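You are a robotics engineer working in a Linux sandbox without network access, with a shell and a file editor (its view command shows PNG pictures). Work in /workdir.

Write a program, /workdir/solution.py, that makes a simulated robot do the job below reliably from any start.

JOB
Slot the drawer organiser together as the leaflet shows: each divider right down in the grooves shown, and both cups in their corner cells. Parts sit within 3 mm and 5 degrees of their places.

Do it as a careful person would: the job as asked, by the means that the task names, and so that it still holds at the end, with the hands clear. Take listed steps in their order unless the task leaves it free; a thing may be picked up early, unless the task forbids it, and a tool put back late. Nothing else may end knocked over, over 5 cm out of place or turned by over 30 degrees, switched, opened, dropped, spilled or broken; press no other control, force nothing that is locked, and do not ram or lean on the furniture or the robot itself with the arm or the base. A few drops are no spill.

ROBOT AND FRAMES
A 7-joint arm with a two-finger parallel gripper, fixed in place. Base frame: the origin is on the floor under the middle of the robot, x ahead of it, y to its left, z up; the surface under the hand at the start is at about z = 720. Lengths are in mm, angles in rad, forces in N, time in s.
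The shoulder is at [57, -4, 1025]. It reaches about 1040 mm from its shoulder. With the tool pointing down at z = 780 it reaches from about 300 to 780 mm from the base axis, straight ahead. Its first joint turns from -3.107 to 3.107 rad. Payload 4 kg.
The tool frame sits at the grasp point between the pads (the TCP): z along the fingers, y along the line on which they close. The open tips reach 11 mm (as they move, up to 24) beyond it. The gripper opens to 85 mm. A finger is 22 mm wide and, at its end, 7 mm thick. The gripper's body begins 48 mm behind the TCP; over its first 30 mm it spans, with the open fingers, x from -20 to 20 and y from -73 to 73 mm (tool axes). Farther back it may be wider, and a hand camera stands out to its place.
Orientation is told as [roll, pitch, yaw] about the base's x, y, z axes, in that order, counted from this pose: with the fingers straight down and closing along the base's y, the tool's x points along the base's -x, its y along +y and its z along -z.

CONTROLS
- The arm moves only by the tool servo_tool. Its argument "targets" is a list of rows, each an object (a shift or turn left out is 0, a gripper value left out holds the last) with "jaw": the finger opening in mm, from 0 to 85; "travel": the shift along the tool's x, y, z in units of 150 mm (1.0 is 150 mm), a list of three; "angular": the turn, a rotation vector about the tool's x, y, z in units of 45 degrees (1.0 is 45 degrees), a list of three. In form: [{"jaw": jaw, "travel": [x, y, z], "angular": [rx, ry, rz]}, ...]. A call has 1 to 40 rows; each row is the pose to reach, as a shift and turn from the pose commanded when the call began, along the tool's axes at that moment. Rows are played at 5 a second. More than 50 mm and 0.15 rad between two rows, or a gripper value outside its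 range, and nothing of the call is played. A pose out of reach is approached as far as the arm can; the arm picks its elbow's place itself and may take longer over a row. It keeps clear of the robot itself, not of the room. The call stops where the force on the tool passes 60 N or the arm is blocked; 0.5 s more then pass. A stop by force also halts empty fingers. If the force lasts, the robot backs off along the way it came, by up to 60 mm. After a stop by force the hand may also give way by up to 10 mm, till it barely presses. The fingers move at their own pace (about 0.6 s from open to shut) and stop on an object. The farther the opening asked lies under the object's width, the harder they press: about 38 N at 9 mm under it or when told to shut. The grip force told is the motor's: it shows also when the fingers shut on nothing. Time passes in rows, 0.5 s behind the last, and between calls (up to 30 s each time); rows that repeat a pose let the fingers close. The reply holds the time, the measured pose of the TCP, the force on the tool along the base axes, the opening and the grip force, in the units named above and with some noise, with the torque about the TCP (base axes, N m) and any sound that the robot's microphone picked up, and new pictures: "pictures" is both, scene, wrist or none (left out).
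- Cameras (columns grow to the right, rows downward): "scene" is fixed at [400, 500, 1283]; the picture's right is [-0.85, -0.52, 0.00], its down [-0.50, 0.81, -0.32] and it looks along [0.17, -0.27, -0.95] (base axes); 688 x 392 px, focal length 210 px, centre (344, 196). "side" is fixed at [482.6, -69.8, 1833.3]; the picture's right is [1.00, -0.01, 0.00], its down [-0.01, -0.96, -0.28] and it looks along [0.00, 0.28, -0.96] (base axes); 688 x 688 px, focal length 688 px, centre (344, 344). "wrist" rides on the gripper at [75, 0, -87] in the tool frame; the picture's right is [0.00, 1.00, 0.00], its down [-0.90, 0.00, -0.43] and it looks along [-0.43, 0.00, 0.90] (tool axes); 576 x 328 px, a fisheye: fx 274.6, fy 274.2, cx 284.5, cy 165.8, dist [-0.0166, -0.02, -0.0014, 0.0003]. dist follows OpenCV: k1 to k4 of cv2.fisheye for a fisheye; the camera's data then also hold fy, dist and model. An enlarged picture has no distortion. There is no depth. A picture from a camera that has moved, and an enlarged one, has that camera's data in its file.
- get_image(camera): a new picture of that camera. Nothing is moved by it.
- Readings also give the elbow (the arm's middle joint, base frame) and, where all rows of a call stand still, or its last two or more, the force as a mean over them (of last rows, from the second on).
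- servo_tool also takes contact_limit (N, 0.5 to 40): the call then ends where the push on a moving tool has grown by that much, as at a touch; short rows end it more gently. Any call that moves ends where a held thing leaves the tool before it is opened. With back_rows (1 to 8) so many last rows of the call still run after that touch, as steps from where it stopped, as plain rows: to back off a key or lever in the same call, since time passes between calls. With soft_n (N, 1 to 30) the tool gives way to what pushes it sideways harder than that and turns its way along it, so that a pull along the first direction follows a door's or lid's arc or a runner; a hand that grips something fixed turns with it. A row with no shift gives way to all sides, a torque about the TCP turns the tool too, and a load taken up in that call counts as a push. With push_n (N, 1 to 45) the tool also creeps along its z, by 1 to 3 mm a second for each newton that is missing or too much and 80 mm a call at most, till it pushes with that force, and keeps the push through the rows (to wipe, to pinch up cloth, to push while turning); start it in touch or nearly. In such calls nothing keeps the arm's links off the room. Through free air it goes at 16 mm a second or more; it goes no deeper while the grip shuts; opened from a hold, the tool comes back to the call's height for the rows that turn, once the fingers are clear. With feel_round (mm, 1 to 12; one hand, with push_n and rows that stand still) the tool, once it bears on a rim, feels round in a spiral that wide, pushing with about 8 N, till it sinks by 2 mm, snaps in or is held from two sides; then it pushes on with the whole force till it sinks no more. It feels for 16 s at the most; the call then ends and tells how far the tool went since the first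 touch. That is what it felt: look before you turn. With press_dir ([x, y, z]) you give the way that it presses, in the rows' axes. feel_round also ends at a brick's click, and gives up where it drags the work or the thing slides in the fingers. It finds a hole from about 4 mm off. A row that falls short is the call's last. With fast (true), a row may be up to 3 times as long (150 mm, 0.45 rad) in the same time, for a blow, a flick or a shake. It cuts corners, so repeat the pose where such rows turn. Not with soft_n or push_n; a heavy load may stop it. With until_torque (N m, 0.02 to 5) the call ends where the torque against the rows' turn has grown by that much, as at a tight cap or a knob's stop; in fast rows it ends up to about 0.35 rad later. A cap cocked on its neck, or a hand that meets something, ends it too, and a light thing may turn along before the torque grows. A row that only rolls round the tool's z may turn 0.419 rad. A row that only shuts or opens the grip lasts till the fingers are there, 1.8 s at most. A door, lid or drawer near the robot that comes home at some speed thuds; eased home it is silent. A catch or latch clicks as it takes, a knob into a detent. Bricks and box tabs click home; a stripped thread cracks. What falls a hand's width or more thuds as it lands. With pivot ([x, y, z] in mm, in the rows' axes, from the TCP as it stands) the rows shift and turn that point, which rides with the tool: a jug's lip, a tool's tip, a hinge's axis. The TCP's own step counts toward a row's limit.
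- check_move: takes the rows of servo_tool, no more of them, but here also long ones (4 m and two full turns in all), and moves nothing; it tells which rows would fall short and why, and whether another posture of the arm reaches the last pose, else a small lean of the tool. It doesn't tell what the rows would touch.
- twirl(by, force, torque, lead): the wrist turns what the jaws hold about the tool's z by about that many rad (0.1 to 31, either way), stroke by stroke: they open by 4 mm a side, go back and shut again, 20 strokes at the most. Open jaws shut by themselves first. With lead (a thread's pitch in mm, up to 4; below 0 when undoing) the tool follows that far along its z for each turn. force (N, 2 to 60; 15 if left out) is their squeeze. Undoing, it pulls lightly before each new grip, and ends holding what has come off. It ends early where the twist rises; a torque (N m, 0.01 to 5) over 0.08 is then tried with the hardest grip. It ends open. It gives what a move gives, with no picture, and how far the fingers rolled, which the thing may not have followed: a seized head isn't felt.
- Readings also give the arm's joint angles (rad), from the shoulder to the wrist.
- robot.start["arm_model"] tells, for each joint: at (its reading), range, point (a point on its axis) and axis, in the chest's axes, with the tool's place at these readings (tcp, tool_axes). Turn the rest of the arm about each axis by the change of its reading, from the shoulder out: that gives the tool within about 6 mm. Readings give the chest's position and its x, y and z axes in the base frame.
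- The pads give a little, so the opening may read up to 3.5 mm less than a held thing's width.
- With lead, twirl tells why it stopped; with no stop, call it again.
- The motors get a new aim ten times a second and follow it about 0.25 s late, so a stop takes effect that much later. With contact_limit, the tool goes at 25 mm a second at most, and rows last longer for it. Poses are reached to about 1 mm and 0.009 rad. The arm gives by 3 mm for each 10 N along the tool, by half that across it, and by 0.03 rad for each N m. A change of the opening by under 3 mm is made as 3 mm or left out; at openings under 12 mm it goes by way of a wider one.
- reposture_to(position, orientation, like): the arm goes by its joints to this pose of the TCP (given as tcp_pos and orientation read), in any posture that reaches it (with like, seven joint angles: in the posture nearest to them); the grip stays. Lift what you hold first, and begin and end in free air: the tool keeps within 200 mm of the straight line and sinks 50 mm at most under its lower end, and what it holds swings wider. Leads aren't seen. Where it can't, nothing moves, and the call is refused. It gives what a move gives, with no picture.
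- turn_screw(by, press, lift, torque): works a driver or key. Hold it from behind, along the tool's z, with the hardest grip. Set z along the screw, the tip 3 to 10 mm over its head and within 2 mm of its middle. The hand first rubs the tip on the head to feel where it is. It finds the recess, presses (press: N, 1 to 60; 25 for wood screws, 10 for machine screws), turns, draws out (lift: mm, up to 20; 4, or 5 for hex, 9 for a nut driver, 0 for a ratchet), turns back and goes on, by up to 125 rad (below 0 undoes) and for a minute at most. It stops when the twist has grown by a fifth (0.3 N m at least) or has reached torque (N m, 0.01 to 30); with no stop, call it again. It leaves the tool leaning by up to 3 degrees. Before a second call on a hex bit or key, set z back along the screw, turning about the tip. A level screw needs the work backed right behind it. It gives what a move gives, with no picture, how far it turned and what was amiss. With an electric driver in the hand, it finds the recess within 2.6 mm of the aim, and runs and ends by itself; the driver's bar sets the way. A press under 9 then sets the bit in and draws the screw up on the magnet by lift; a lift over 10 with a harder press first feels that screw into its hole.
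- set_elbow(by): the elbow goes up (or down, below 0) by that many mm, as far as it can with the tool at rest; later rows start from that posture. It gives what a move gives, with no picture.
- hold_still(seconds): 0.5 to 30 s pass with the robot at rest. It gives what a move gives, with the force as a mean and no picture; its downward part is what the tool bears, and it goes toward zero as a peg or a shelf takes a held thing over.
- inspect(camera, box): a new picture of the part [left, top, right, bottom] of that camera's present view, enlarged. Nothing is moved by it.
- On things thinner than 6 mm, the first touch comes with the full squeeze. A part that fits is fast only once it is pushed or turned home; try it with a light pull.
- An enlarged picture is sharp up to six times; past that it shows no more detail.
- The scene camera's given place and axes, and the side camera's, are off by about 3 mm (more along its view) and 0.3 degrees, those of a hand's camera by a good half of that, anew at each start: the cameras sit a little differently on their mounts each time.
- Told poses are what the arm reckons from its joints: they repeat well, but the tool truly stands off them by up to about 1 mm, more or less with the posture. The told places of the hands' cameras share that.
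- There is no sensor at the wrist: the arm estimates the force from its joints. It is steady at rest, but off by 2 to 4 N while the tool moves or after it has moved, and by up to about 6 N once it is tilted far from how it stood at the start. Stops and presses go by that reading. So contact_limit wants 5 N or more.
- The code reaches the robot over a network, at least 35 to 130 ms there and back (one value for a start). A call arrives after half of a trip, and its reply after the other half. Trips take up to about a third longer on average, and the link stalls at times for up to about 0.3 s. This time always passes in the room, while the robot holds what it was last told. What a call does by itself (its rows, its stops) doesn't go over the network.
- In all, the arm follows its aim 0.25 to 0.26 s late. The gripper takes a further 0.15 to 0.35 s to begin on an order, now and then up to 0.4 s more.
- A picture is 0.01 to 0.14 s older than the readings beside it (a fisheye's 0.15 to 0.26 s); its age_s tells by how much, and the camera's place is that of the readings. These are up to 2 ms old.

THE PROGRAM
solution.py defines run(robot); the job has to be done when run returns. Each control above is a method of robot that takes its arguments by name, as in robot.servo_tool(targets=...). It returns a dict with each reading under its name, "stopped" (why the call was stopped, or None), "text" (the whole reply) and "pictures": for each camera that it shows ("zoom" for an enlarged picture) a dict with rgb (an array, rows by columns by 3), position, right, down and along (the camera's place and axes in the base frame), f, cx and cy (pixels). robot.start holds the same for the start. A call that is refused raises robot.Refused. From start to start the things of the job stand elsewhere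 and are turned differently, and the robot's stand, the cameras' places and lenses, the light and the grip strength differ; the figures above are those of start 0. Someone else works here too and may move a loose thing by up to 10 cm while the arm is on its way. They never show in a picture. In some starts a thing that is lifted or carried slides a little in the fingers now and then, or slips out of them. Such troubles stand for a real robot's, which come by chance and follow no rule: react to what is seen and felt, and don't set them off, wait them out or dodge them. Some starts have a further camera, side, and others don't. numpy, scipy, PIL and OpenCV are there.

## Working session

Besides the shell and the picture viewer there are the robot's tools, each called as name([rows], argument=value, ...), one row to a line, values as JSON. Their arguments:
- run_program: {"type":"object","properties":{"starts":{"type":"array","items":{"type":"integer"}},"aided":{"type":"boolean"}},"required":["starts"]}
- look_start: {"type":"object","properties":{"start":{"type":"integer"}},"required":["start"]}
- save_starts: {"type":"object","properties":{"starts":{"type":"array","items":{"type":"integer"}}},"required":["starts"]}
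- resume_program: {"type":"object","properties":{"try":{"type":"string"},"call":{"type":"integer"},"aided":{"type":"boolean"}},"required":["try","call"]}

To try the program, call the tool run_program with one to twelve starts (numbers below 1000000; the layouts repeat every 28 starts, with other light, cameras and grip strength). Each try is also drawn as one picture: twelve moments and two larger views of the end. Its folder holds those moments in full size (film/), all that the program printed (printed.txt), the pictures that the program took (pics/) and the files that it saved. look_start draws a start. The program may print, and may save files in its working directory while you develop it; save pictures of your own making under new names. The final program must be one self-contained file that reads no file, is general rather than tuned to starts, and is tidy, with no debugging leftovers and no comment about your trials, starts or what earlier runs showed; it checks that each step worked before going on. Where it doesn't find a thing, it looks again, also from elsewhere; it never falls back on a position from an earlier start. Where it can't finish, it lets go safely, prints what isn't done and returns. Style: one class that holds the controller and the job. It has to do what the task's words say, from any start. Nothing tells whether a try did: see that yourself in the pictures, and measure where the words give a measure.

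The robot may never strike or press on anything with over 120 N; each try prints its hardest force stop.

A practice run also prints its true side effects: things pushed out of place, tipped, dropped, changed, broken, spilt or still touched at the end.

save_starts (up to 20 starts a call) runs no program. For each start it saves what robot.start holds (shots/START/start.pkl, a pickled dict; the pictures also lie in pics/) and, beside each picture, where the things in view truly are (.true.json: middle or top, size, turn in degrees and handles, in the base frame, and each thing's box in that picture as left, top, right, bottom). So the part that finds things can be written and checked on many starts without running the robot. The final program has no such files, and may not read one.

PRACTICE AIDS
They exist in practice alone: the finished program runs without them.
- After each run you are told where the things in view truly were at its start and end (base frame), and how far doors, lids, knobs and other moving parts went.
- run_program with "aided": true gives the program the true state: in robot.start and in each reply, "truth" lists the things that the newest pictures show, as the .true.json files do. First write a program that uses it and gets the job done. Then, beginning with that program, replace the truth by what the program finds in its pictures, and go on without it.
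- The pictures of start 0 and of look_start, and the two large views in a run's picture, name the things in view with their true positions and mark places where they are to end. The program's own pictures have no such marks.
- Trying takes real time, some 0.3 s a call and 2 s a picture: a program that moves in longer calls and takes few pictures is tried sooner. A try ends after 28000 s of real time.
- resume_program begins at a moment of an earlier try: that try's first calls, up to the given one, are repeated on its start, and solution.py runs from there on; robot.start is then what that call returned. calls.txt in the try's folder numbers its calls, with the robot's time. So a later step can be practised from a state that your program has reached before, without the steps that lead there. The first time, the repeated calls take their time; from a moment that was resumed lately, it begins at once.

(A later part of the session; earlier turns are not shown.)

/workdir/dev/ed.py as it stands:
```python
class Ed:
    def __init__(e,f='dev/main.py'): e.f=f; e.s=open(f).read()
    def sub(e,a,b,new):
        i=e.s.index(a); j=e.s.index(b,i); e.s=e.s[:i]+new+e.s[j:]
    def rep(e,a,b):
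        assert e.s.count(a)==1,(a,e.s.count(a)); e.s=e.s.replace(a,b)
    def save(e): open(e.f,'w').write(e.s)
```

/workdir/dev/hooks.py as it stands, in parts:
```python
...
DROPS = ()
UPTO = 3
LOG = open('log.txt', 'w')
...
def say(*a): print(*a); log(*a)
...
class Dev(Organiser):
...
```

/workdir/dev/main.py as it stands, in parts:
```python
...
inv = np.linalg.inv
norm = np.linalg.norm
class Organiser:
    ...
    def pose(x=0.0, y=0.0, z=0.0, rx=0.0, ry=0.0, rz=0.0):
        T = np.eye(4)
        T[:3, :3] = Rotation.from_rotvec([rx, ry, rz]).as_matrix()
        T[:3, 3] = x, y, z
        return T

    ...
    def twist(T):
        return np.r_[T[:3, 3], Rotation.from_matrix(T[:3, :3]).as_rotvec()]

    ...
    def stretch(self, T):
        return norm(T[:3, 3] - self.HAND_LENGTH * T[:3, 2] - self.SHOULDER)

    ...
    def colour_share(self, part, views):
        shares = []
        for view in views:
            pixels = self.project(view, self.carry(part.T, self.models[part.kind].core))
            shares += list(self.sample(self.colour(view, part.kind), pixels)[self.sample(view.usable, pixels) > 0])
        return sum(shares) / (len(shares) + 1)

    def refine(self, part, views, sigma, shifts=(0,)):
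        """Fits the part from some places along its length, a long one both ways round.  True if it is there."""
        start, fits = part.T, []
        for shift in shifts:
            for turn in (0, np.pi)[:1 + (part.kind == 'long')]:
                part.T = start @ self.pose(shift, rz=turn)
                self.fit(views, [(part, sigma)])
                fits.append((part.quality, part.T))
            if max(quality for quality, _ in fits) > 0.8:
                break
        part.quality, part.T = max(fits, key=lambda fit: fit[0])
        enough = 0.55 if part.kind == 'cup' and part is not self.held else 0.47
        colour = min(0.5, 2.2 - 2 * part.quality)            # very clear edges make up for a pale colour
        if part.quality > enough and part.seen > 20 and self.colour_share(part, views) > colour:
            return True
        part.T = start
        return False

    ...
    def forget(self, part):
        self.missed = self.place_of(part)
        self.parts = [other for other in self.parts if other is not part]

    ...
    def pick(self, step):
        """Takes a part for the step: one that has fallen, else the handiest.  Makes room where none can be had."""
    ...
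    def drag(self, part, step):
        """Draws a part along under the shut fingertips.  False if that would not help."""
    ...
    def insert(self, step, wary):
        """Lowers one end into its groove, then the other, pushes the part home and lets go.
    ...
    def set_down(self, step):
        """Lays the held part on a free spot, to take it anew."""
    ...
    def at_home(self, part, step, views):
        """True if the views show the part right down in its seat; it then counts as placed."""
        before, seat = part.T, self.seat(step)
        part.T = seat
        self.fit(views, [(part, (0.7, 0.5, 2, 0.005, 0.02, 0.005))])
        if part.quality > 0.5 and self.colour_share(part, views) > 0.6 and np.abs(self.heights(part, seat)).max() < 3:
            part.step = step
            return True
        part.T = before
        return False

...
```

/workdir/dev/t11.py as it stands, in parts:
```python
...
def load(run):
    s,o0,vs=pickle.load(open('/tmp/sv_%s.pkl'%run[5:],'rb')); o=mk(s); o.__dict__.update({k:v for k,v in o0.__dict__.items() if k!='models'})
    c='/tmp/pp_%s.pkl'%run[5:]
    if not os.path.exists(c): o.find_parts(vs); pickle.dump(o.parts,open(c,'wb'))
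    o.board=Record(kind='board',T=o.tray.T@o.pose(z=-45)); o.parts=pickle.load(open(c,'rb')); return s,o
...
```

```bash
cd /workdir; sed -n 1,200p runs/027_start211/log.txt | cut -c1-220 | head -90; ls runs/027_start211; sed -n 25,70p runs/027_start211/calls.txt | cut -c1-160
```

```text
seek cup v7 (-370 64 -18 up -0.00 0.00 1.00) q 0.86 9s
seek cup v7 (416 101 -23 up -0.14 -0.17 0.98) q 0.84 11s
tray [569.11 301.04 777.06  -0.     0.    -0.78] 0.84 mount [-0.11  1.69  3.73  0.17  1.22 -1.79] cast [ 0.   -0.02]
l0.78 l0.69 c0.93 c0.82 s0.96 s0.85 s0.96 s0.81 s0.79 c0.86 c0.84 11
pick ('long', 0, -33, 0) call 15
  view 8 call 17 tool [-1.2 -134.7 38.3 | 0.7 0.4 179.77] trayq 0.79/345 drift [0.2 -0.1 -0.0 | 0.0 -0.0 -0.00]
    refine long True q 0.93/244 col 0.95 [-0.5 -133.8 -5.9 | -0.3 0.1 -0.02] 
    play 19 11 {'contact_limit': 10} stop: None F [-0.1, 1.1, -0.4] gap 23.1 err [0.2 1.0 -0.4 | -0.1 0.3 0.19] q 
  picked True 9.9 [-0.2 0.0 3.7 | -0.0 -0.3 0.00]
insert ('long', 0, -33, 0) call 21
  view 9 call 24 tool [0.4 -33.7 78.5 | -3.2 0.1 -179.76] trayq 0.81/530 drift [0.5 0.0 0.1 | 0.0 -0.0 -0.00]
    fit_held 10 q 0.97 shift -0.4
    hold True change [-0.4 -0.4 0.0 | 0.0 -0.0 0.04] now [-0.7 0.4 3.7 | 0.0 -0.3 -0.04]
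  view 11 call 27 tool [1.0 -32.4 55.4 | 3.2 -0.0 179.74] trayq 0.87/487 drift [0.2 -0.1 0.2 | -0.0 -0.0 -0.02]
    fit_held 12 q 0.96 shift 0.0
    hold True change [0.0 -0.1 0.0 | 0.0 -0.0 0.04] now [-0.6 0.4 3.7 | 0.0 -0.3 -0.08]
    play 30 45 {'contact_limit': 25} stop: None F [-2.2, 1.8, 0.4] gap 9.9 err [-0.2 0.2 -0.6 | -0.1 0.0 -0.06] q 
    play 31 9 {'contact_limit': 12} stop: None F [-2.3, 0.4, 4.1] gap 9.9 err [0.2 -0.2 -2.6 | 0.0 -0.2 -0.00] q 
    home True [-0.94 -0.94 -1.88 -1.88] seat [0.0 -33.0 0.0 | 0.0 0.0 -0.00]
    play 32 3 {} stop: None F [-1.2, 0.9, 0.5] gap 20.4 err [0.2 -0.2 -2.6 | 0.0 -0.2 -0.00] q [ 0.8  0.9  0.6  1.4 -0.6  1.  -0.9]
    play 33 8 {} stop: None F [1.2, -1.5, -0.5] gap 20.4 err [-0.1 0.1 1.9 | 0.0 0.1 -0.00] q [ 0.8  0.9  0.6  1.4 -0.5  1.  -0.9]
  view 13 call 36 tool [-0.4 -16.9 100.3 | 0.0 -0.2 -90.11] trayq 0.91/926 drift [-0.1 -0.4 -0.1 | 0.0 -0.1 0.05]
    at_home True q 0.80 col 0.96 [-0.34 -0.43  0.25  0.16]
  seated True [-0.34 -0.43  0.25  0.16]
pick ('long', 0, 33, 0) call 36
  view 14 call 38 tool [-3.8 133.9 41.4 | 12.4 0.9 -179.25] trayq 0.71/506 drift [-0.1 -0.1 -0.4 | 0.1 -0.0 0.05]
    refine long True q 0.92/261 col 0.95 [-0.4 134.0 -5.1 | 0.5 -0.0 -0.11] 
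    play 40 11 {'contact_limit': 10} stop: None F [1.3, 0.1, 0.2] gap 23.1 err [-0.1 -0.3 -0.3 | 0.1 -0.1 0.08] q 
  picked True 9.9 [2.7 0.0 5.2 | -0.0 -8.0 -0.00]
insert ('long', 0, 33, 0) call 42
    play 44 9 {} stop: stopped in row 3: the held thing left th F [-0.3, -0.1, -1.0] gap 0.0 err [1.2 -62.3 -26.9 | 0.4 1.6 0.25] q [ 0.8  1.1  0.6  0.7 -0.4  1.4 -1.2]
STOP 44 stopped in row 3: the held thing left the tool; the commanded pose is now the measured one
SOUND 44 ['heard: thud']
FORGET long (-1 95 82 up -0.01 0.01 1.00) view 14 call 44
  view 15 call 47 tool [-1.5 36.0 189.4 | -0.2 -0.0 0.15] trayq 0.73/968 drift [-0.1 -0.9 -0.9 | 0.1 -0.0 -0.02]
  view 16 call 49 tool [-2.5 83.7 190.0 | 3.3 2.0 -90.02] trayq 0.76/1401 drift [-0.2 -0.3 -0.4 | -0.0 -0.0 0.08]
  view 17 call 51 tool [-0.9 35.8 190.0 | 0.2 0.6 -179.85] trayq 0.80/965 drift [-0.6 0.5 -0.1 | -0.0 -0.1 0.04]
seek long v17 (0 164 -37 up -0.00 -0.00 -1.00) q 0.71 145s
  view 18 call 54 tool [-1.5 95.0 149.7 | 3.0 -0.6 -0.17] trayq 0.82/918 drift [0.6 -0.5 0.2 | 0.0 0.0 0.03]
  view 19 call 56 tool [-2.5 96.9 149.8 | 4.8 3.2 -89.92] trayq 0.80/1148 drift [-0.3 -0.3 -0.1 | -0.0 -0.1 0.10]
  view 20 call 58 tool [-1.6 95.2 149.1 | 1.5 5.4 -179.73] trayq 0.80/924 drift [-0.5 0.6 -0.1 | -0.0 -0.1 0.02]
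seek long v20 (0 164 -37 up -0.00 -0.00 -1.00) q 0.70 72s
pick ('long', 0, 33, 0) call 58
    plan long (0 164 -37 up -0.00 -0.00 -1.00) None 15s
    plan long (12 164 -37 up -0.00 -0.00 -1.00) None 17s
    plan long (9 173 -37 up -0.00 -0.00 -1.00) None 9s
    plan long (0 176 -37 up -0.00 -0.00 -1.00) None 15s
    plan long (-8 173 -37 up -0.00 -0.00 -1.00) None 15s
    plan long (-12 164 -37 up -0.00 -0.00 -1.00) None 15s
    plan long (-8 156 -37 up -0.00 -0.00 -1.00) None 13s
    plan long (0 152 -37 up -0.00 -0.00 -1.00) None 17s
    plan long (9 156 -37 up -0.00 -0.00 -1.00) None 15s
    plan long (25 164 -37 up -0.00 -0.00 -1.00) None 19s
    plan long (18 182 -37 up -0.00 -0.00 -1.00) None 13s
    plan long (0 189 -37 up -0.00 -0.00 -1.00) None 8s
    plan long (-17 182 -37 up -0.00 -0.00 -1.00) None 7s
    plan long (-25 164 -37 up -0.00 -0.00 -1.00) None 10s
    plan long (40 164 -37 up -0.00 -0.00 -1.00) None 14s
    plan long (29 192 -37 up -0.00 -0.00 -1.00) None 10s
    plan long (0 204 -37 up -0.00 -0.00 -1.00) None 9s
    plan long (-28 192 -37 up -0.00 -0.00 -1.00) None 9s
    plan long (-40 164 -37 up -0.00 -0.00 -1.00) None 9s
    plan long (60 164 -37 up -0.00 -0.00 -1.00) None 7s
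    plan long (43 207 -37 up -0.00 -0.00 -1.00) None 6s
    plan long (0 224 -37 up -0.00 -0.00 -1.00) None 9s
    plan long (-42 207 -37 up -0.00 -0.00 -1.00) None 9s
    plan long (-60 164 -37 up -0.00 -0.00 -1.00) None 6s
drag False (0 164 -37 up -0.00 -0.00 -1.00) -> (0 164 -37 up -0.00 -0.00 -1.00) call 58
NEIGHBOUR call 58
tilts [('long ', 180), ('squar', 13)]
placed 1 views 20 real 632
calls.txt
film
film.png
log.txt
pics
printed.txt
solution.py
v001.pkl
v002.pkl
v003.pkl
v004.pkl
v005.pkl
v006.pkl
v007.pkl
v008.pkl
v009.pkl
v010.pkl
v011.pkl
v012.pkl
v013.pkl
v014.pkl
v015.pkl
v016.pkl
v017.pkl
v018.pkl
v019.pkl
v020.pkl
25 57.6 s inspect
26 59.1 s servo_tool
27 59.2 s get_image
28 59.4 s inspect
29 65.1 s servo_tool
30 70.0 s servo_tool
31 72.5 s servo_tool
32 74.5 s servo_tool
33 76.7 s servo_tool
34 77.7 s servo_tool
35 82.0 s servo_tool
36 82.1 s get_image
37 87.1 s servo_tool
38 87.2 s get_image
39 88.4 s servo_tool
40 91.3 s servo_tool
41 92.9 s servo_tool
42 94.7 s servo_tool
43 96.7 s servo_tool
44 97.8 s servo_tool
45 103.2 s servo_tool
46 106.4 s servo_tool
47 106.5 s get_image
48 111.0 s servo_tool
49 111.1 s get_image
50 115.6 s servo_tool
51 115.7 s get_image
52 151.1 s servo_tool
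53 154.1 s servo_tool
54 154.2 s get_image
55 158.7 s servo_tool
56 158.8 s get_image
57 163.3 s servo_tool
58 163.4 s get_image
59 194.4 s servo_tool
```

```bash
cd /workdir; export OMP_NUM_THREADS=1 OPENBLAS_NUM_THREADS=1
python - <<'E'
import sys; sys.path.insert(0,'dev')
from ed import Ed
e=Ed('dev/main.py')
e.rep("""        colour = min(0.5, 2.2 - 2 * part.quality)            # very clear edges make up for a pale colour
        if part.quality > enough and part.seen > 20 and self.colour_share(part, views) > colour:
""","""        if part.quality > enough and part.seen > 20 and self.coloured(part, views, 0.5):
""")
e.rep("""        return sum(shares) / (len(shares) + 1)

""","""        return sum(shares) / (len(shares) + 1)

    def coloured(self, part, views, share):
        \"\"\"True if that share of the part has its colour; very clear edges make up for a pale one.\"\"\"
        return self.colour_share(part, views) > min(share, 2.2 - 2 * part.quality)

""")
e.rep("if part.quality > 0.5 and self.colour_share(part, views) > 0.6 and np.abs","if part.quality > 0.5 and self.coloured(part, views, 0.6) and np.abs")
e.save()
E
grep -h "at_home False" runs/02[3-8]*/log.txt | head -40; echo; grep -h "at_home True" runs/02[3-8]*/log.txt | awk '{print $6}' | sort -n | head -10 | tr '\n' ' '
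cat > dev/mkres.py <<'E'
import sys, pickle, base64
run, v, missed = sys.argv[1], sys.argv[2], sys.argv[3]
d = pickle.load(open(f'/workdir/runs/{run}/v{int(v):03d}.pkl', 'rb'))
def plain(r): return {k: (x.tolist() if hasattr(x, 'tolist') else x) for k, x in vars(r).items()}
st = dict(mount=d['mount'].tolist(), mounts=[m.tolist() for m in d['mounts']], cast=d['cast'].tolist(), tray=plain(d['tray']), parts=[plain(p) for p in d['parts']])
src = open('/workdir/dev/main.py').read() + open('/workdir/dev/hooks.py').read() + f'''
ST = {st!r}
def rec(p): return Record(**{{k: np.array(x) if isinstance(x, list) else x for k, x in p.items()}})
def find_tray(self): pass
def survey(self):
    self.mount_error = np.array(ST['mount']); self.mounts = [np.array(m) for m in ST['mounts']]; self.cast = np.array(ST['cast'])
    self.tray = rec(ST['tray']); self.parts = [rec(p) for p in ST['parts']]
    self.board = Record(kind='board', T=self.tray.T @ self.pose(z=self.BOARD_TOP)); self.missed = {missed}
Dev.find_tray = find_tray; Dev.survey = survey
'''
open('/workdir/solution.py', 'w').write(src)
E
sed -i 's/^UPTO = 3/UPTO = 2/' dev/hooks.py; python dev/mkres.py 027_start211 15 "np.array([0.,95.])"; python -m py_compile solution.py && echo ok
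```

```text
    at_home False q 0.45 col 0.96 [-0.36 -0.39 -0.4  -0.43]
    at_home False q 0.45 col 0.96 [-0.36 -0.39 -0.4  -0.43]
    at_home False q 0.49 col 0.96 [-0.67 -0.69 -0.53 -0.55]
    at_home False q 0.49 col 0.96 [-0.67 -0.69 -0.53 -0.55]

0.65 0.72 0.73 0.76 0.77 0.77 0.78 0.78 0.78 0.80 ok
```

resume_program(try="027_start211", call=44, aided=true)

```text
start 211: the program crashed; ended at 98 s after 0 calls; force stops 0; side effects: none; picture: runs/029_start211/film.png
truly, at the start (base frame, mm): long divider middle [475.0, 206.0, 752.0], turned -45.0 degrees; cross divider middle [408.0, 462.0, 752.0], turned -45.0 degrees; square cup middle [353.0, 607.0, 759.0], turned -132.0 degrees; long divider middle [664.0, 395.0, 752.0], turned -45.0 degrees; cross divider middle [730.0, 139.0, 752.0], turned -45.0 degrees; square cup middle [934.0, 78.0, 754.0], turned 173.0 degrees; short divider middle [414.0, 541.0, 752.0], turned -45.0 degrees; short divider middle [332.0, 460.0, 752.0], turned -45.0 degrees; short divider middle [810.0, 145.0, 752.0], turned -45.0 degrees; short divider middle [728.0, 63.0, 752.0], turned -45.0 degrees; short divider middle [767.0, 25.0, 752.0], turned -45.0 degrees; bamboo drawer tray middle [569.0, 300.0, 754.0], turned -45.0 degrees; organiser kit board middle [569.0, 300.0, 732.0], turned -45.0 degrees
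truly, at the end (base frame, mm): long divider middle [547.0, 277.0, 757.0], turned -45.0 degrees; cross divider middle [408.0, 462.0, 752.0], turned -45.0 degrees; square cup middle [353.0, 607.0, 759.0], turned -132.0 degrees; long divider middle [686.0, 417.0, 740.0], turned -45.0 degrees; cross divider middle [730.0, 139.0, 752.0], turned -45.0 degrees; square cup middle [935.0, 78.0, 754.0], turned 173.0 degrees; short divider middle [414.0, 541.0, 752.0], turned -45.0 degrees; short divider middle [332.0, 460.0, 752.0], turned -45.0 degrees; short divider middle [810.0, 145.0, 752.0], turned -45.0 degrees; short divider middle [728.0, 63.0, 752.0], turned -45.0 degrees; short divider middle [767.0, 25.0, 752.0], turned -45.0 degrees; bamboo drawer tray middle [570.0, 300.0, 754.0], turned -45.0 degrees; organiser kit board middle [569.0, 300.0, 732.0], turned -45.0 degrees; organiser leaflet middle [837.0, 482.0, 853.0], turned -60.0 degrees
Traceback (most recent call last):
  File "solution.py", line 1611, in run
    o.dice = np.random.default_rng(int(np.asarray(robot.start['pictures']['wrist']['rgb']).sum()))
                                                  ~~~~~~~~~~~~~~~~~~~~~~~^^^^^^^^^
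KeyError: 'wrist'
```

```bash
cd /workdir; sed -i "s/o.dice = np.random.default_rng(int(np.asarray(robot.start\['pictures'\]\['wrist'\]\['rgb'\]).sum()))/o.dice = np.random.default_rng(int(np.asarray(robot.start['pictures'].get('wrist', {'rgb': 0})['rgb']).sum()))/" dev/hooks.py; python dev/mkres.py 027_start211 15 "np.array([0.,95.])"; python -m py_compile solution.py && echo ok; grep -n "o.dice =" solution.py
```

```text
ok
1611:    o.dice = np.random.default_rng(int(np.asarray(robot.start['pictures'].get('wrist', {'rgb': 0})['rgb']).sum()))
```

resume_program(try="027_start211", call=44, aided=true)

```text
start 211: the program ran to its end; ended at 230 s after 35 calls; force stops 0; side effects: none; picture: runs/030_start211/film.png
truly, at the start (base frame, mm): long divider middle [475.0, 206.0, 752.0], turned -45.0 degrees; cross divider middle [408.0, 462.0, 752.0], turned -45.0 degrees; square cup middle [353.0, 607.0, 759.0], turned -132.0 degrees; long divider middle [664.0, 395.0, 752.0], turned -45.0 degrees; cross divider middle [730.0, 139.0, 752.0], turned -45.0 degrees; square cup middle [934.0, 78.0, 754.0], turned 173.0 degrees; short divider middle [414.0, 541.0, 752.0], turned -45.0 degrees; short divider middle [332.0, 460.0, 752.0], turned -45.0 degrees; short divider middle [810.0, 145.0, 752.0], turned -45.0 degrees; short divider middle [728.0, 63.0, 752.0], turned -45.0 degrees; short divider middle [767.0, 25.0, 752.0], turned -45.0 degrees; bamboo drawer tray middle [569.0, 300.0, 754.0], turned -45.0 degrees; organiser kit board middle [569.0, 300.0, 732.0], turned -45.0 degrees
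truly, at the end (base frame, mm): long divider middle [547.0, 277.0, 757.0], turned -45.0 degrees; cross divider middle [408.0, 462.0, 752.0], turned -45.0 degrees; square cup middle [353.0, 607.0, 759.0], turned -132.0 degrees; long divider middle [594.0, 324.0, 757.0], turned -45.0 degrees; cross divider middle [731.0, 139.0, 752.0], turned -45.0 degrees; square cup middle [935.0, 78.0, 754.0], turned 173.0 degrees; short divider middle [414.0, 541.0, 752.0], turned -45.0 degrees; short divider middle [332.0, 460.0, 752.0], turned -45.0 degrees; short divider middle [810.0, 145.0, 752.0], turned -45.0 degrees; short divider middle [728.0, 63.0, 752.0], turned -45.0 degrees; short divider middle [767.0, 25.0, 752.0], turned -45.0 degrees; bamboo drawer tray middle [570.0, 300.0, 754.0], turned -45.0 degrees; organiser kit board middle [569.0, 300.0, 732.0], turned -45.0 degrees; organiser leaflet middle [837.0, 482.0, 853.0], turned -60.0 degrees
seek long v3 (-1 32 20 up -0.00 0.03 1.00) q 0.79 29s
seek long v6 (-1 31 20 up -0.00 0.00 1.00) q 0.79 31s
Stopped: dev: enough.
Not done: the cross part at 50, 0 mm in the tray.
Not done: the cross part at 112, 0 mm in the tray.
tilts [('squar', 13)]
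placed 2 views 12 real 115
```

```bash
cd /workdir; cut -c1-200 runs/030_start211/log.txt | head -50; head -50 runs/030_start211/calls.txt | tail -12
```

```text
  view 1 call 3 tool [0.1 35.2 190.5 | -0.0 0.0 0.09] trayq 0.78/968 drift [0.8 -0.2 -0.0 | -0.0 0.0 0.01]
  view 2 call 5 tool [-1.9 83.1 190.2 | 3.2 2.2 -90.04] trayq 0.71/1404 drift [-0.2 -0.2 -0.2 | -0.0 -0.0 0.10]
  view 3 call 7 tool [-0.2 35.5 189.3 | -0.1 0.3 -179.77] trayq 0.76/966 drift [-0.3 0.4 -0.0 | -0.0 -0.0 0.00]
seek long v3 (-1 32 20 up -0.00 0.03 1.00) q 0.79 29s
  view 4 call 10 tool [-1.2 -28.6 150.4 | -0.3 -0.0 -0.22] trayq 0.81/932 drift [0.9 -0.1 0.0 | 0.0 0.0 0.00]
  view 5 call 12 tool [-1.3 31.6 149.9 | 0.1 -0.1 -89.66] trayq 0.77/1161 drift [0.0 -0.6 -0.1 | 0.1 -0.0 0.04]
  view 6 call 14 tool [-1.0 -28.2 150.2 | 0.2 -0.3 179.95] trayq 0.80/930 drift [-0.7 0.3 -0.0 | -0.0 -0.1 0.01]
seek long v6 (-1 31 20 up -0.00 0.00 1.00) q 0.79 31s
pick ('long', 0, 33, 0) call 14
  view 7 call 16 tool [-0.2 30.9 84.1 | -0.1 0.3 -179.18] trayq 0.79/545 drift [-0.3 0.1 0.2 | -0.0 -0.0 0.03]
    refine long True q 0.71/246 col 0.95 [-1.2 31.0 39.8 | 0.2 0.0 0.88] 
    play 18 11 {'contact_limit': 10} stop: None F [0.5, 0.7, 0.0] gap 23.1 err [-0.0 0.0 -0.2 | -0.1 -0.1 0.03] q 
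  picked True 9.9 [-0.1 0.0 3.0 | -0.0 0.2 -0.00]
insert ('long', 0, 33, 0) call 20
  view 8 call 22 tool [1.3 32.6 78.5 | 3.3 -0.1 179.92] trayq 0.79/558 drift [-0.1 0.2 -0.0 | -0.0 -0.0 0.04]
    fit_held 9 q 0.96 shift -0.3
    hold True change [-0.3 -0.4 -0.0 | 0.0 0.0 0.02] now [-0.4 0.4 3.0 | -0.0 0.2 -0.02]
  view 10 call 25 tool [0.8 33.4 54.8 | 4.3 -0.4 179.93] trayq 0.82/491 drift [-0.1 -0.0 0.1 | -0.0 -0.0 0.04]
    fit_held 11 q 0.96 shift -0.0
    hold True change [-0.0 -0.0 -0.0 | 0.0 0.0 0.01] now [-0.4 0.4 3.0 | -0.0 0.2 -0.03]
    play 28 45 {'contact_limit': 25} stop: None F [-1.9, 0.6, -0.8] gap 9.9 err [0.2 -0.1 0.0 | -0.3 -0.0 -0.18] q 
    play 29 9 {'contact_limit': 12} stop: None F [-2.4, -2.2, 6.4] gap 9.9 err [0.4 -0.4 -4.4 | -0.2 -0.0 -0.18] q 
    home True [0.49 0.46 0.32 0.29] seat [0.0 33.0 0.0 | 0.0 0.0 -0.00]
    play 30 3 {} stop: None F [0.6, -1.1, -0.3] gap 20.4 err [0.3 -0.4 -4.4 | -0.2 -0.0 -0.18] q [ 0.7  1.   0.4  1.1 -0.4  1.1 -1.1]
    play 31 8 {} stop: None F [-0.1, 1.0, -1.1] gap 20.4 err [0.2 0.1 3.7 | 0.0 -0.0 0.00] q [ 0.7  1.   0.5  1.1 -0.4  1.2 -1.1]
  view 12 call 34 tool [-0.1 17.1 100.0 | -0.1 -0.1 -90.16] trayq 0.83/1080 drift [0.0 -0.6 -0.3 | 0.0 -0.1 -0.03]
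    at_home True q 0.75 col 0.96 [ 0.33  0.25 -0.72 -0.8 ]
  seated True [ 0.33  0.25 -0.72 -0.8 ]
tilts [('squar', 13)]
placed 2 views 12 real 115
39 88.4 s servo_tool
40 91.3 s servo_tool
41 92.9 s servo_tool
42 94.7 s servo_tool
43 96.7 s servo_tool
44 99.1 s servo_tool
45 104.7 s servo_tool
46 107.7 s servo_tool
47 107.8 s get_image
48 112.4 s servo_tool
49 112.4 s get_image
50 117.0 s servo_tool
```

View /workdir/runs/030_start211/film.png

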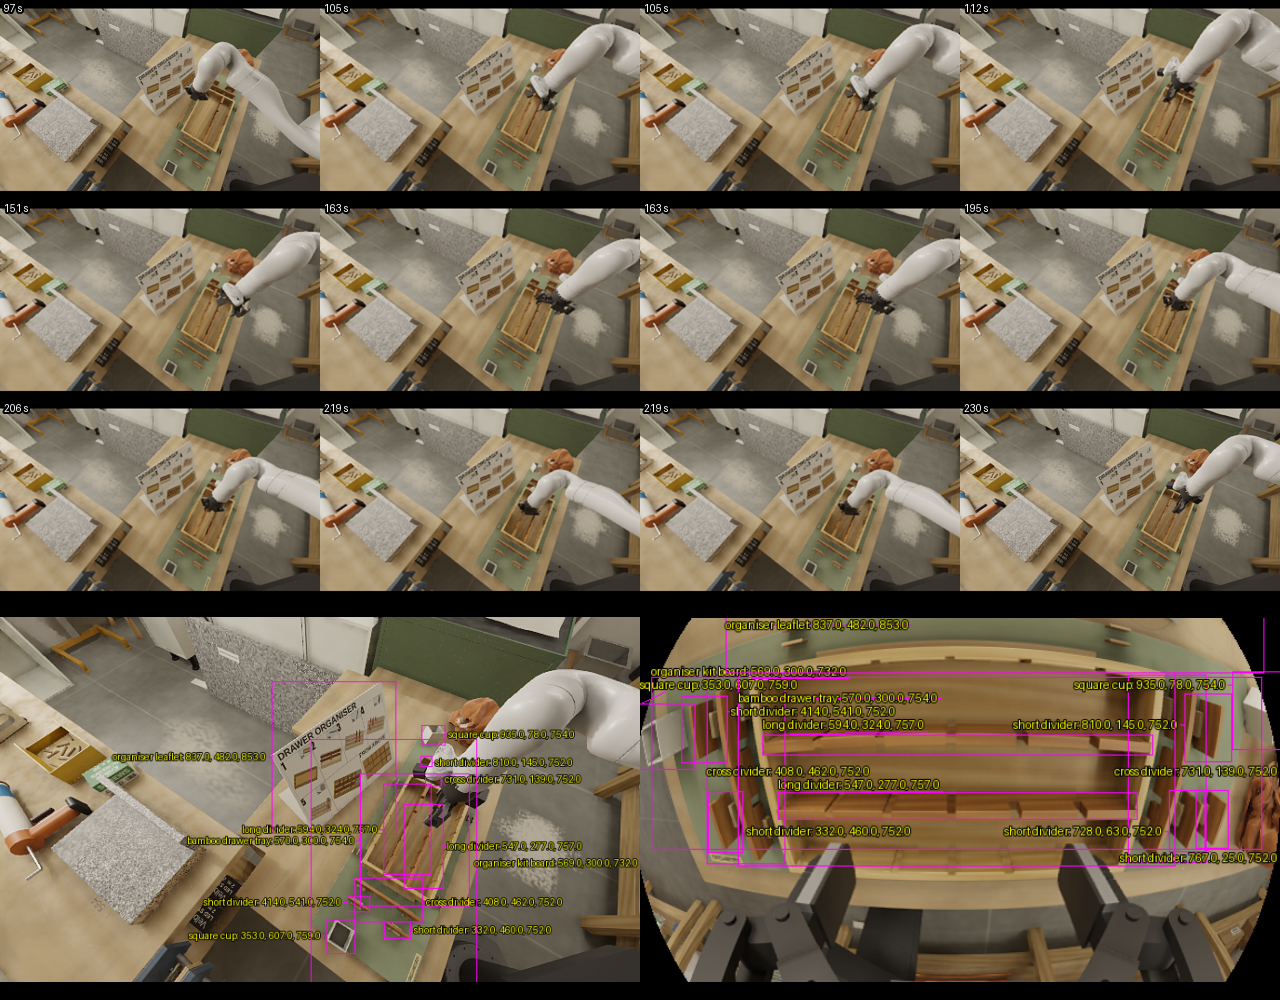

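resume_program(try="027_start211", call=47, aided=true)

```text
start 211: the program ran to its end; ended at 234 s after 34 calls; force stops 0; side effects: none; picture: runs/031_start211/film.png
truly, at the start (base frame, mm): long divider middle [475.0, 206.0, 752.0], turned -45.0 degrees; cross divider middle [408.0, 462.0, 752.0], turned -45.0 degrees; square cup middle [353.0, 607.0, 759.0], turned -132.0 degrees; long divider middle [664.0, 395.0, 752.0], turned -45.0 degrees; cross divider middle [730.0, 139.0, 752.0], turned -45.0 degrees; square cup middle [934.0, 78.0, 754.0], turned 173.0 degrees; short divider middle [414.0, 541.0, 752.0], turned -45.0 degrees; short divider middle [332.0, 460.0, 752.0], turned -45.0 degrees; short divider middle [810.0, 145.0, 752.0], turned -45.0 degrees; short divider middle [728.0, 63.0, 752.0], turned -45.0 degrees; short divider middle [767.0, 25.0, 752.0], turned -45.0 degrees; bamboo drawer tray middle [569.0, 300.0, 754.0], turned -45.0 degrees; organiser kit board middle [569.0, 300.0, 732.0], turned -45.0 degrees
truly, at the end (base frame, mm): long divider middle [547.0, 277.0, 757.0], turned -45.0 degrees; cross divider middle [408.0, 462.0, 752.0], turned -45.0 degrees; square cup middle [353.0, 607.0, 759.0], turned -132.0 degrees; long divider middle [594.0, 323.0, 757.0], turned -45.0 degrees; cross divider middle [731.0, 139.0, 752.0], turned -45.0 degrees; square cup middle [935.0, 78.0, 754.0], turned 173.0 degrees; short divider middle [414.0, 541.0, 752.0], turned -45.0 degrees; short divider middle [332.0, 460.0, 752.0], turned -45.0 degrees; short divider middle [810.0, 145.0, 752.0], turned -45.0 degrees; short divider middle [728.0, 63.0, 752.0], turned -45.0 degrees; short divider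 middle [767.0, 25.0, 752.0], turned -45.0 degrees; bamboo drawer tray middle [570.0, 300.0, 754.0], turned -45.0 degrees; organiser kit board middle [569.0, 300.0, 732.0], turned -45.0 degrees; organiser leaflet middle [837.0, 482.0, 853.0], turned -60.0 degrees
seek long v3 (-1 32 19 up -0.00 0.03 1.00) q 0.80 99s
seek long v6 (-1 32 20 up -0.00 0.03 1.00) q 0.79 34s
Stopped: dev: enough.
Not done: the cross part at 50, 0 mm in the tray.
Not done: the cross part at 112, 0 mm in the tray.
tilts [('squar', 13)]
placed 2 views 12 real 183
```

```bash
cd /workdir; cat > dev/tip.py <<'E'

def staged(self, step):
    if self.PLAN.index(step) == 1 and not getattr(self, 'done', 0):
        self.done = 1; self.step = step
        self.pick(step); part = self.held
        if part:
            Ts = [self.tray.T @ self.pose(0, 162, -17, rz=a) for a in (0, np.pi)]
            T = min(Ts, key=lambda T: norm(self.twist(inv(T) @ part.T)[3:]))
            say('stretch', self.stretch(T @ inv(self.hold)))
            self.plan_rest = lambda s: T
            self.set_down(step); del self.plan_rest
            self.on_its_head = lambda p: True
            self.drag(part, step); del self.on_its_head
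            self.forget(part)
    Dev._carry(self, step)
Dev._carry = Dev.carry_out; Dev.carry_out = staged
E
cat dev/main.py dev/hooks.py dev/tip.py > solution.py; python -m py_compile solution.py && echo ok
```

```text
ok
```

run_program(starts=[211,216,217], aided=true)

```text
start 211: the program ran to its end; ended at 306 s after 111 calls; force stops 0; side effects: none; picture: runs/032_start211/film.png
truly, at the start (base frame, mm): long divider middle [475.0, 206.0, 752.0], turned -45.0 degrees; cross divider middle [408.0, 462.0, 752.0], turned -45.0 degrees; square cup middle [353.0, 607.0, 759.0], turned -132.0 degrees; long divider middle [664.0, 395.0, 752.0], turned -45.0 degrees; cross divider middle [730.0, 139.0, 752.0], turned -45.0 degrees; square cup middle [934.0, 78.0, 754.0], turned 173.0 degrees; short divider middle [414.0, 541.0, 752.0], turned -45.0 degrees; short divider middle [332.0, 460.0, 752.0], turned -45.0 degrees; short divider middle [810.0, 145.0, 752.0], turned -45.0 degrees; short divider middle [728.0, 63.0, 752.0], turned -45.0 degrees; short divider middle [767.0, 25.0, 752.0], turned -45.0 degrees; bamboo drawer tray middle [569.0, 300.0, 754.0], turned -45.0 degrees; organiser kit board middle [569.0, 300.0, 732.0], turned -45.0 degrees
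truly, at the end (base frame, mm): long divider middle [547.0, 277.0, 757.0], turned -45.0 degrees; cross divider middle [408.0, 462.0, 752.0], turned -45.0 degrees; square cup middle [353.0, 607.0, 759.0], turned -132.0 degrees; long divider middle [594.0, 324.0, 757.0], turned -45.0 degrees; cross divider middle [731.0, 139.0, 752.0], turned -45.0 degrees; square cup middle [935.0, 78.0, 754.0], turned 173.0 degrees; short divider middle [414.0, 541.0, 752.0], turned -45.0 degrees; short divider middle [332.0, 460.0, 752.0], turned -45.0 degrees; short divider middle [810.0, 145.0, 752.0], turned -45.0 degrees; short divider middle [728.0, 63.0, 752.0], turned -45.0 degrees; short divider middle [767.0, 25.0, 752.0], turned -45.0 degrees; bamboo drawer tray middle [570.0, 300.0, 754.0], turned -45.0 degrees; organiser kit board middle [569.0, 300.0, 732.0], turned -45.0 degrees; organiser leaflet middle [837.0, 482.0, 853.0], turned -60.0 degrees
truly, parts that move: vice handle turns from 0 (shut) to 4900 (open) degrees: 0 at the start, 0 to 0 on the way, 0 at the end
stretch 743.0734781999703
setdown long (0 162 -37 up -0.00 0.00 1.00) call 49
drag True (0 162 -37 up -0.00 0.00 1.00) -> (0 132 -37 up -0.00 0.00 1.00) call 54
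FORGET long (0 132 -37 up -0.00 0.00 1.00) view 15 call 54
seek long v18 (-1 167 -52 up 0.00 1.00 0.00) q 0.68 161s
seek long v21 (-1 168 -52 up 0.00 1.00 0.00) q 0.71 25s
setdown long (-316 -109 -25 up -0.00 0.00 1.00) call 84
UNWIND 85 [ 1.7  0.8 -0.1  2.   1.6  1.   0.4]
Stopped: dev: enough.
Not done: the cross part at 50, 0 mm in the tray.
Not done: the cross part at 112, 0 mm in the tray.
tilts [('squar', 13)]
placed 2 views 29 real 358

start 216: the program ran to its end; ended at 287 s after 107 calls; force stops 0; side effects: none; picture: runs/032_start216/film.png
truly, at the start (base frame, mm): long divider middle [404.0, 206.0, 752.0], turned -45.0 degrees; cross divider middle [337.0, 462.0, 752.0], turned -45.0 degrees; square cup middle [335.0, 626.0, 759.0], turned -22.0 degrees; long divider middle [593.0, 395.0, 752.0], turned -45.0 degrees; cross divider middle [660.0, 139.0, 752.0], turned -45.0 degrees; square cup middle [796.0, 83.0, 759.0], turned 48.0 degrees; short divider middle [343.0, 541.0, 752.0], turned -45.0 degrees; short divider middle [262.0, 460.0, 752.0], turned -45.0 degrees; short divider middle [739.0, 145.0, 752.0], turned -45.0 degrees; short divider middle [658.0, 63.0, 752.0], turned -45.0 degrees; short divider middle [697.0, 25.0, 752.0], turned -45.0 degrees; bamboo drawer tray middle [499.0, 300.0, 754.0], turned -45.0 degrees; organiser kit board middle [499.0, 300.0, 732.0], turned -45.0 degrees
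truly, at the end (base frame, mm): long divider middle [477.0, 277.0, 757.0], turned -45.0 degrees; cross divider middle [337.0, 462.0, 752.0], turned -45.0 degrees; square cup middle [335.0, 626.0, 759.0], turned -22.0 degrees; long divider middle [523.0, 324.0, 757.0], turned -45.0 degrees; cross divider middle [660.0, 139.0, 752.0], turned -45.0 degrees; square cup middle [796.0, 83.0, 759.0], turned 48.0 degrees; short divider middle [343.0, 541.0, 752.0], turned -45.0 degrees; short divider middle [262.0, 460.0, 752.0], turned -45.0 degrees; short divider middle [739.0, 145.0, 752.0], turned -45.0 degrees; short divider middle [658.0, 63.0, 752.0], turned -45.0 degrees; short divider middle [697.0, 25.0, 752.0], turned -45.0 degrees; bamboo drawer tray middle [499.0, 300.0, 754.0], turned -45.0 degrees; organiser kit board middle [499.0, 300.0, 732.0], turned -45.0 degrees; organiser leaflet middle [744.0, 504.0, 853.0], turned -40.0 degrees
stretch 692.8135985283743
setdown long (-0 162 -37 up -0.00 0.00 1.00) call 49
drag True (-0 162 -37 up -0.00 0.00 1.00) -> (-0 132 -37 up -0.00 0.00 1.00) call 54
FORGET long (-0 132 -37 up -0.00 0.00 1.00) view 15 call 54
seek long v18 (-1 170 -52 up -0.00 1.00 0.00) q 0.59 157s
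seek long v21 (-1 170 -52 up -0.00 1.00 -0.00) q 0.62 18s
setdown long (-343 -70 -25 up 0.00 -0.00 1.00) call 83
Stopped: dev: enough.
Not done: the cross part at 50, 0 mm in the tray.
Not done: the cross part at 112, 0 mm in the tray.
tilts []
placed 2 views 29 real 341

start 217: the program ran to its end; ended at 283 s after 107 calls; force stops 0; side effects: none; picture: runs/032_start217/film.png
truly, at the start (base frame, mm): long divider middle [439.0, 170.0, 752.0], turned -45.0 degrees; cross divider middle [373.0, 426.0, 752.0], turned -45.0 degrees; square cup middle [371.0, 583.0, 759.0], turned 116.0 degrees; long divider middle [629.0, 360.0, 752.0], turned -45.0 degrees; cross divider middle [695.0, 104.0, 752.0], turned -45.0 degrees; square cup middle [839.0, 80.0, 759.0], turned -48.0 degrees; short divider middle [378.0, 506.0, 752.0], turned -45.0 degrees; short divider middle [297.0, 424.0, 752.0], turned -45.0 degrees; short divider middle [774.0, 109.0, 752.0], turned -45.0 degrees; short divider middle [693.0, 28.0, 752.0], turned -45.0 degrees; short divider middle [732.0, -11.0, 752.0], turned -45.0 degrees; bamboo drawer tray middle [534.0, 265.0, 754.0], turned -45.0 degrees; organiser kit board middle [534.0, 265.0, 732.0], turned -45.0 degrees
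truly, at the end (base frame, mm): long divider middle [512.0, 241.0, 757.0], turned -45.0 degrees; cross divider middle [373.0, 426.0, 752.0], turned -45.0 degrees; square cup middle [371.0, 583.0, 759.0], turned 116.0 degrees; long divider middle [558.0, 288.0, 757.0], turned -45.0 degrees; cross divider middle [695.0, 104.0, 752.0], turned -45.0 degrees; square cup middle [839.0, 80.0, 759.0], turned -48.0 degrees; short divider middle [378.0, 505.0, 752.0], turned -45.0 degrees; short divider middle [297.0, 424.0, 752.0], turned -45.0 degrees; short divider middle [774.0, 109.0, 752.0], turned -45.0 degrees; short divider middle [693.0, 28.0, 752.0], turned -45.0 degrees; short divider middle [732.0, -11.0, 752.0], turned -45.0 degrees; bamboo drawer tray middle [535.0, 265.0, 754.0], turned -45.0 degrees; organiser kit board middle [534.0, 265.0, 732.0], turned -45.0 degrees; organiser leaflet middle [741.0, 466.0, 853.0], turned -40.0 degrees
truly, parts that move: vice handle turns from 0 (shut) to 4900 (open) degrees: 0 at the start, 0 to 0 on the way, 0 at the end; vice jaw slides from -2 (shut) to 55 (open) mm: -2 at the start, -2 to -2 on the way, -2 at the end
stretch 701.9048449274045
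setdown long (-0 162 -37 up -0.00 0.00 1.00) call 49
drag True (-0 162 -37 up -0.00 0.00 1.00) -> (0 132 -37 up -0.00 0.00 1.00) call 54
FORGET long (0 132 -37 up -0.00 0.00 1.00) view 15 call 54
seek long v18 (-0 164 -40 up -0.01 0.81 0.59) q 0.76 23s
seek long v21 (-0 164 -40 up -0.01 0.81 0.59) q 0.79 72s
setdown long (-325 -75 -25 up 0.00 -0.00 1.00) call 82
Stopped: dev: enough.
Not done: the cross part at 50, 0 mm in the tray.
Not done: the cross part at 112, 0 mm in the tray.
tilts []
placed 2 views 29 real 279
```

```bash
cd /workdir; python -m pyflakes dev/main.py 2>&1 | head; awk 'length>120' dev/main.py | wc -l; grep -n "#" dev/main.py | grep -v "\-\-\-\-" | sed 's/.*#/#/' ; grep -n "open(\|pickle\|truth" dev/main.py
```

```text
python3.13: No module named pyflakes
0
# place, half width
# the long dividers' distance from the tray's middle
# log red / green and log blue / green in white light
# heights from the tray's rim
# what a part may lie on; -20 is a notch's bottom
# about where the rim is in the base frame
# The leaflet's steps in the tray's frame (x towards the wide grooves): kind, x, y, turn.
# The kit board's holders: the first places to look for a divider.
# Going in, how far a part's second end trails the first, and how far the part sways to find its grooves.
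# Where the jaws can span a part lengthwise (the larger dividers by their notches): middle, width, play.
# wrist centre to TCP; usable shoulder to wrist centre
# where a part has gone missing, in the tray's frame
# a part that several views have shown a moment ago
# poses that the arm failed to reach
# the held part's pose in the tool's frame
# the same, as it was picked
# takes the arm's told poses to where the last view shows them
# place, lean
# bamboo turns brownish in the shade
# rounded edges are shaded; the hue changes right at the outline
# a rim is brighter than what lies beside it
# in doubt, one of the two square ends is open
# outwards and sideways
# stood on the long dividers, it has the fingertips between them
# a part that is set down has still to be placed
# hue counts more than brightness
# depth, along, rise
grep: warning: stray \ before -
grep: warning: stray \ before -
grep: warning: stray \ before -
```

```bash
cd /workdir; cp dev/main.py dev/main_v10.py; cp dev/main.py solution.py; python -m py_compile solution.py && echo ok
```

```text
ok
```

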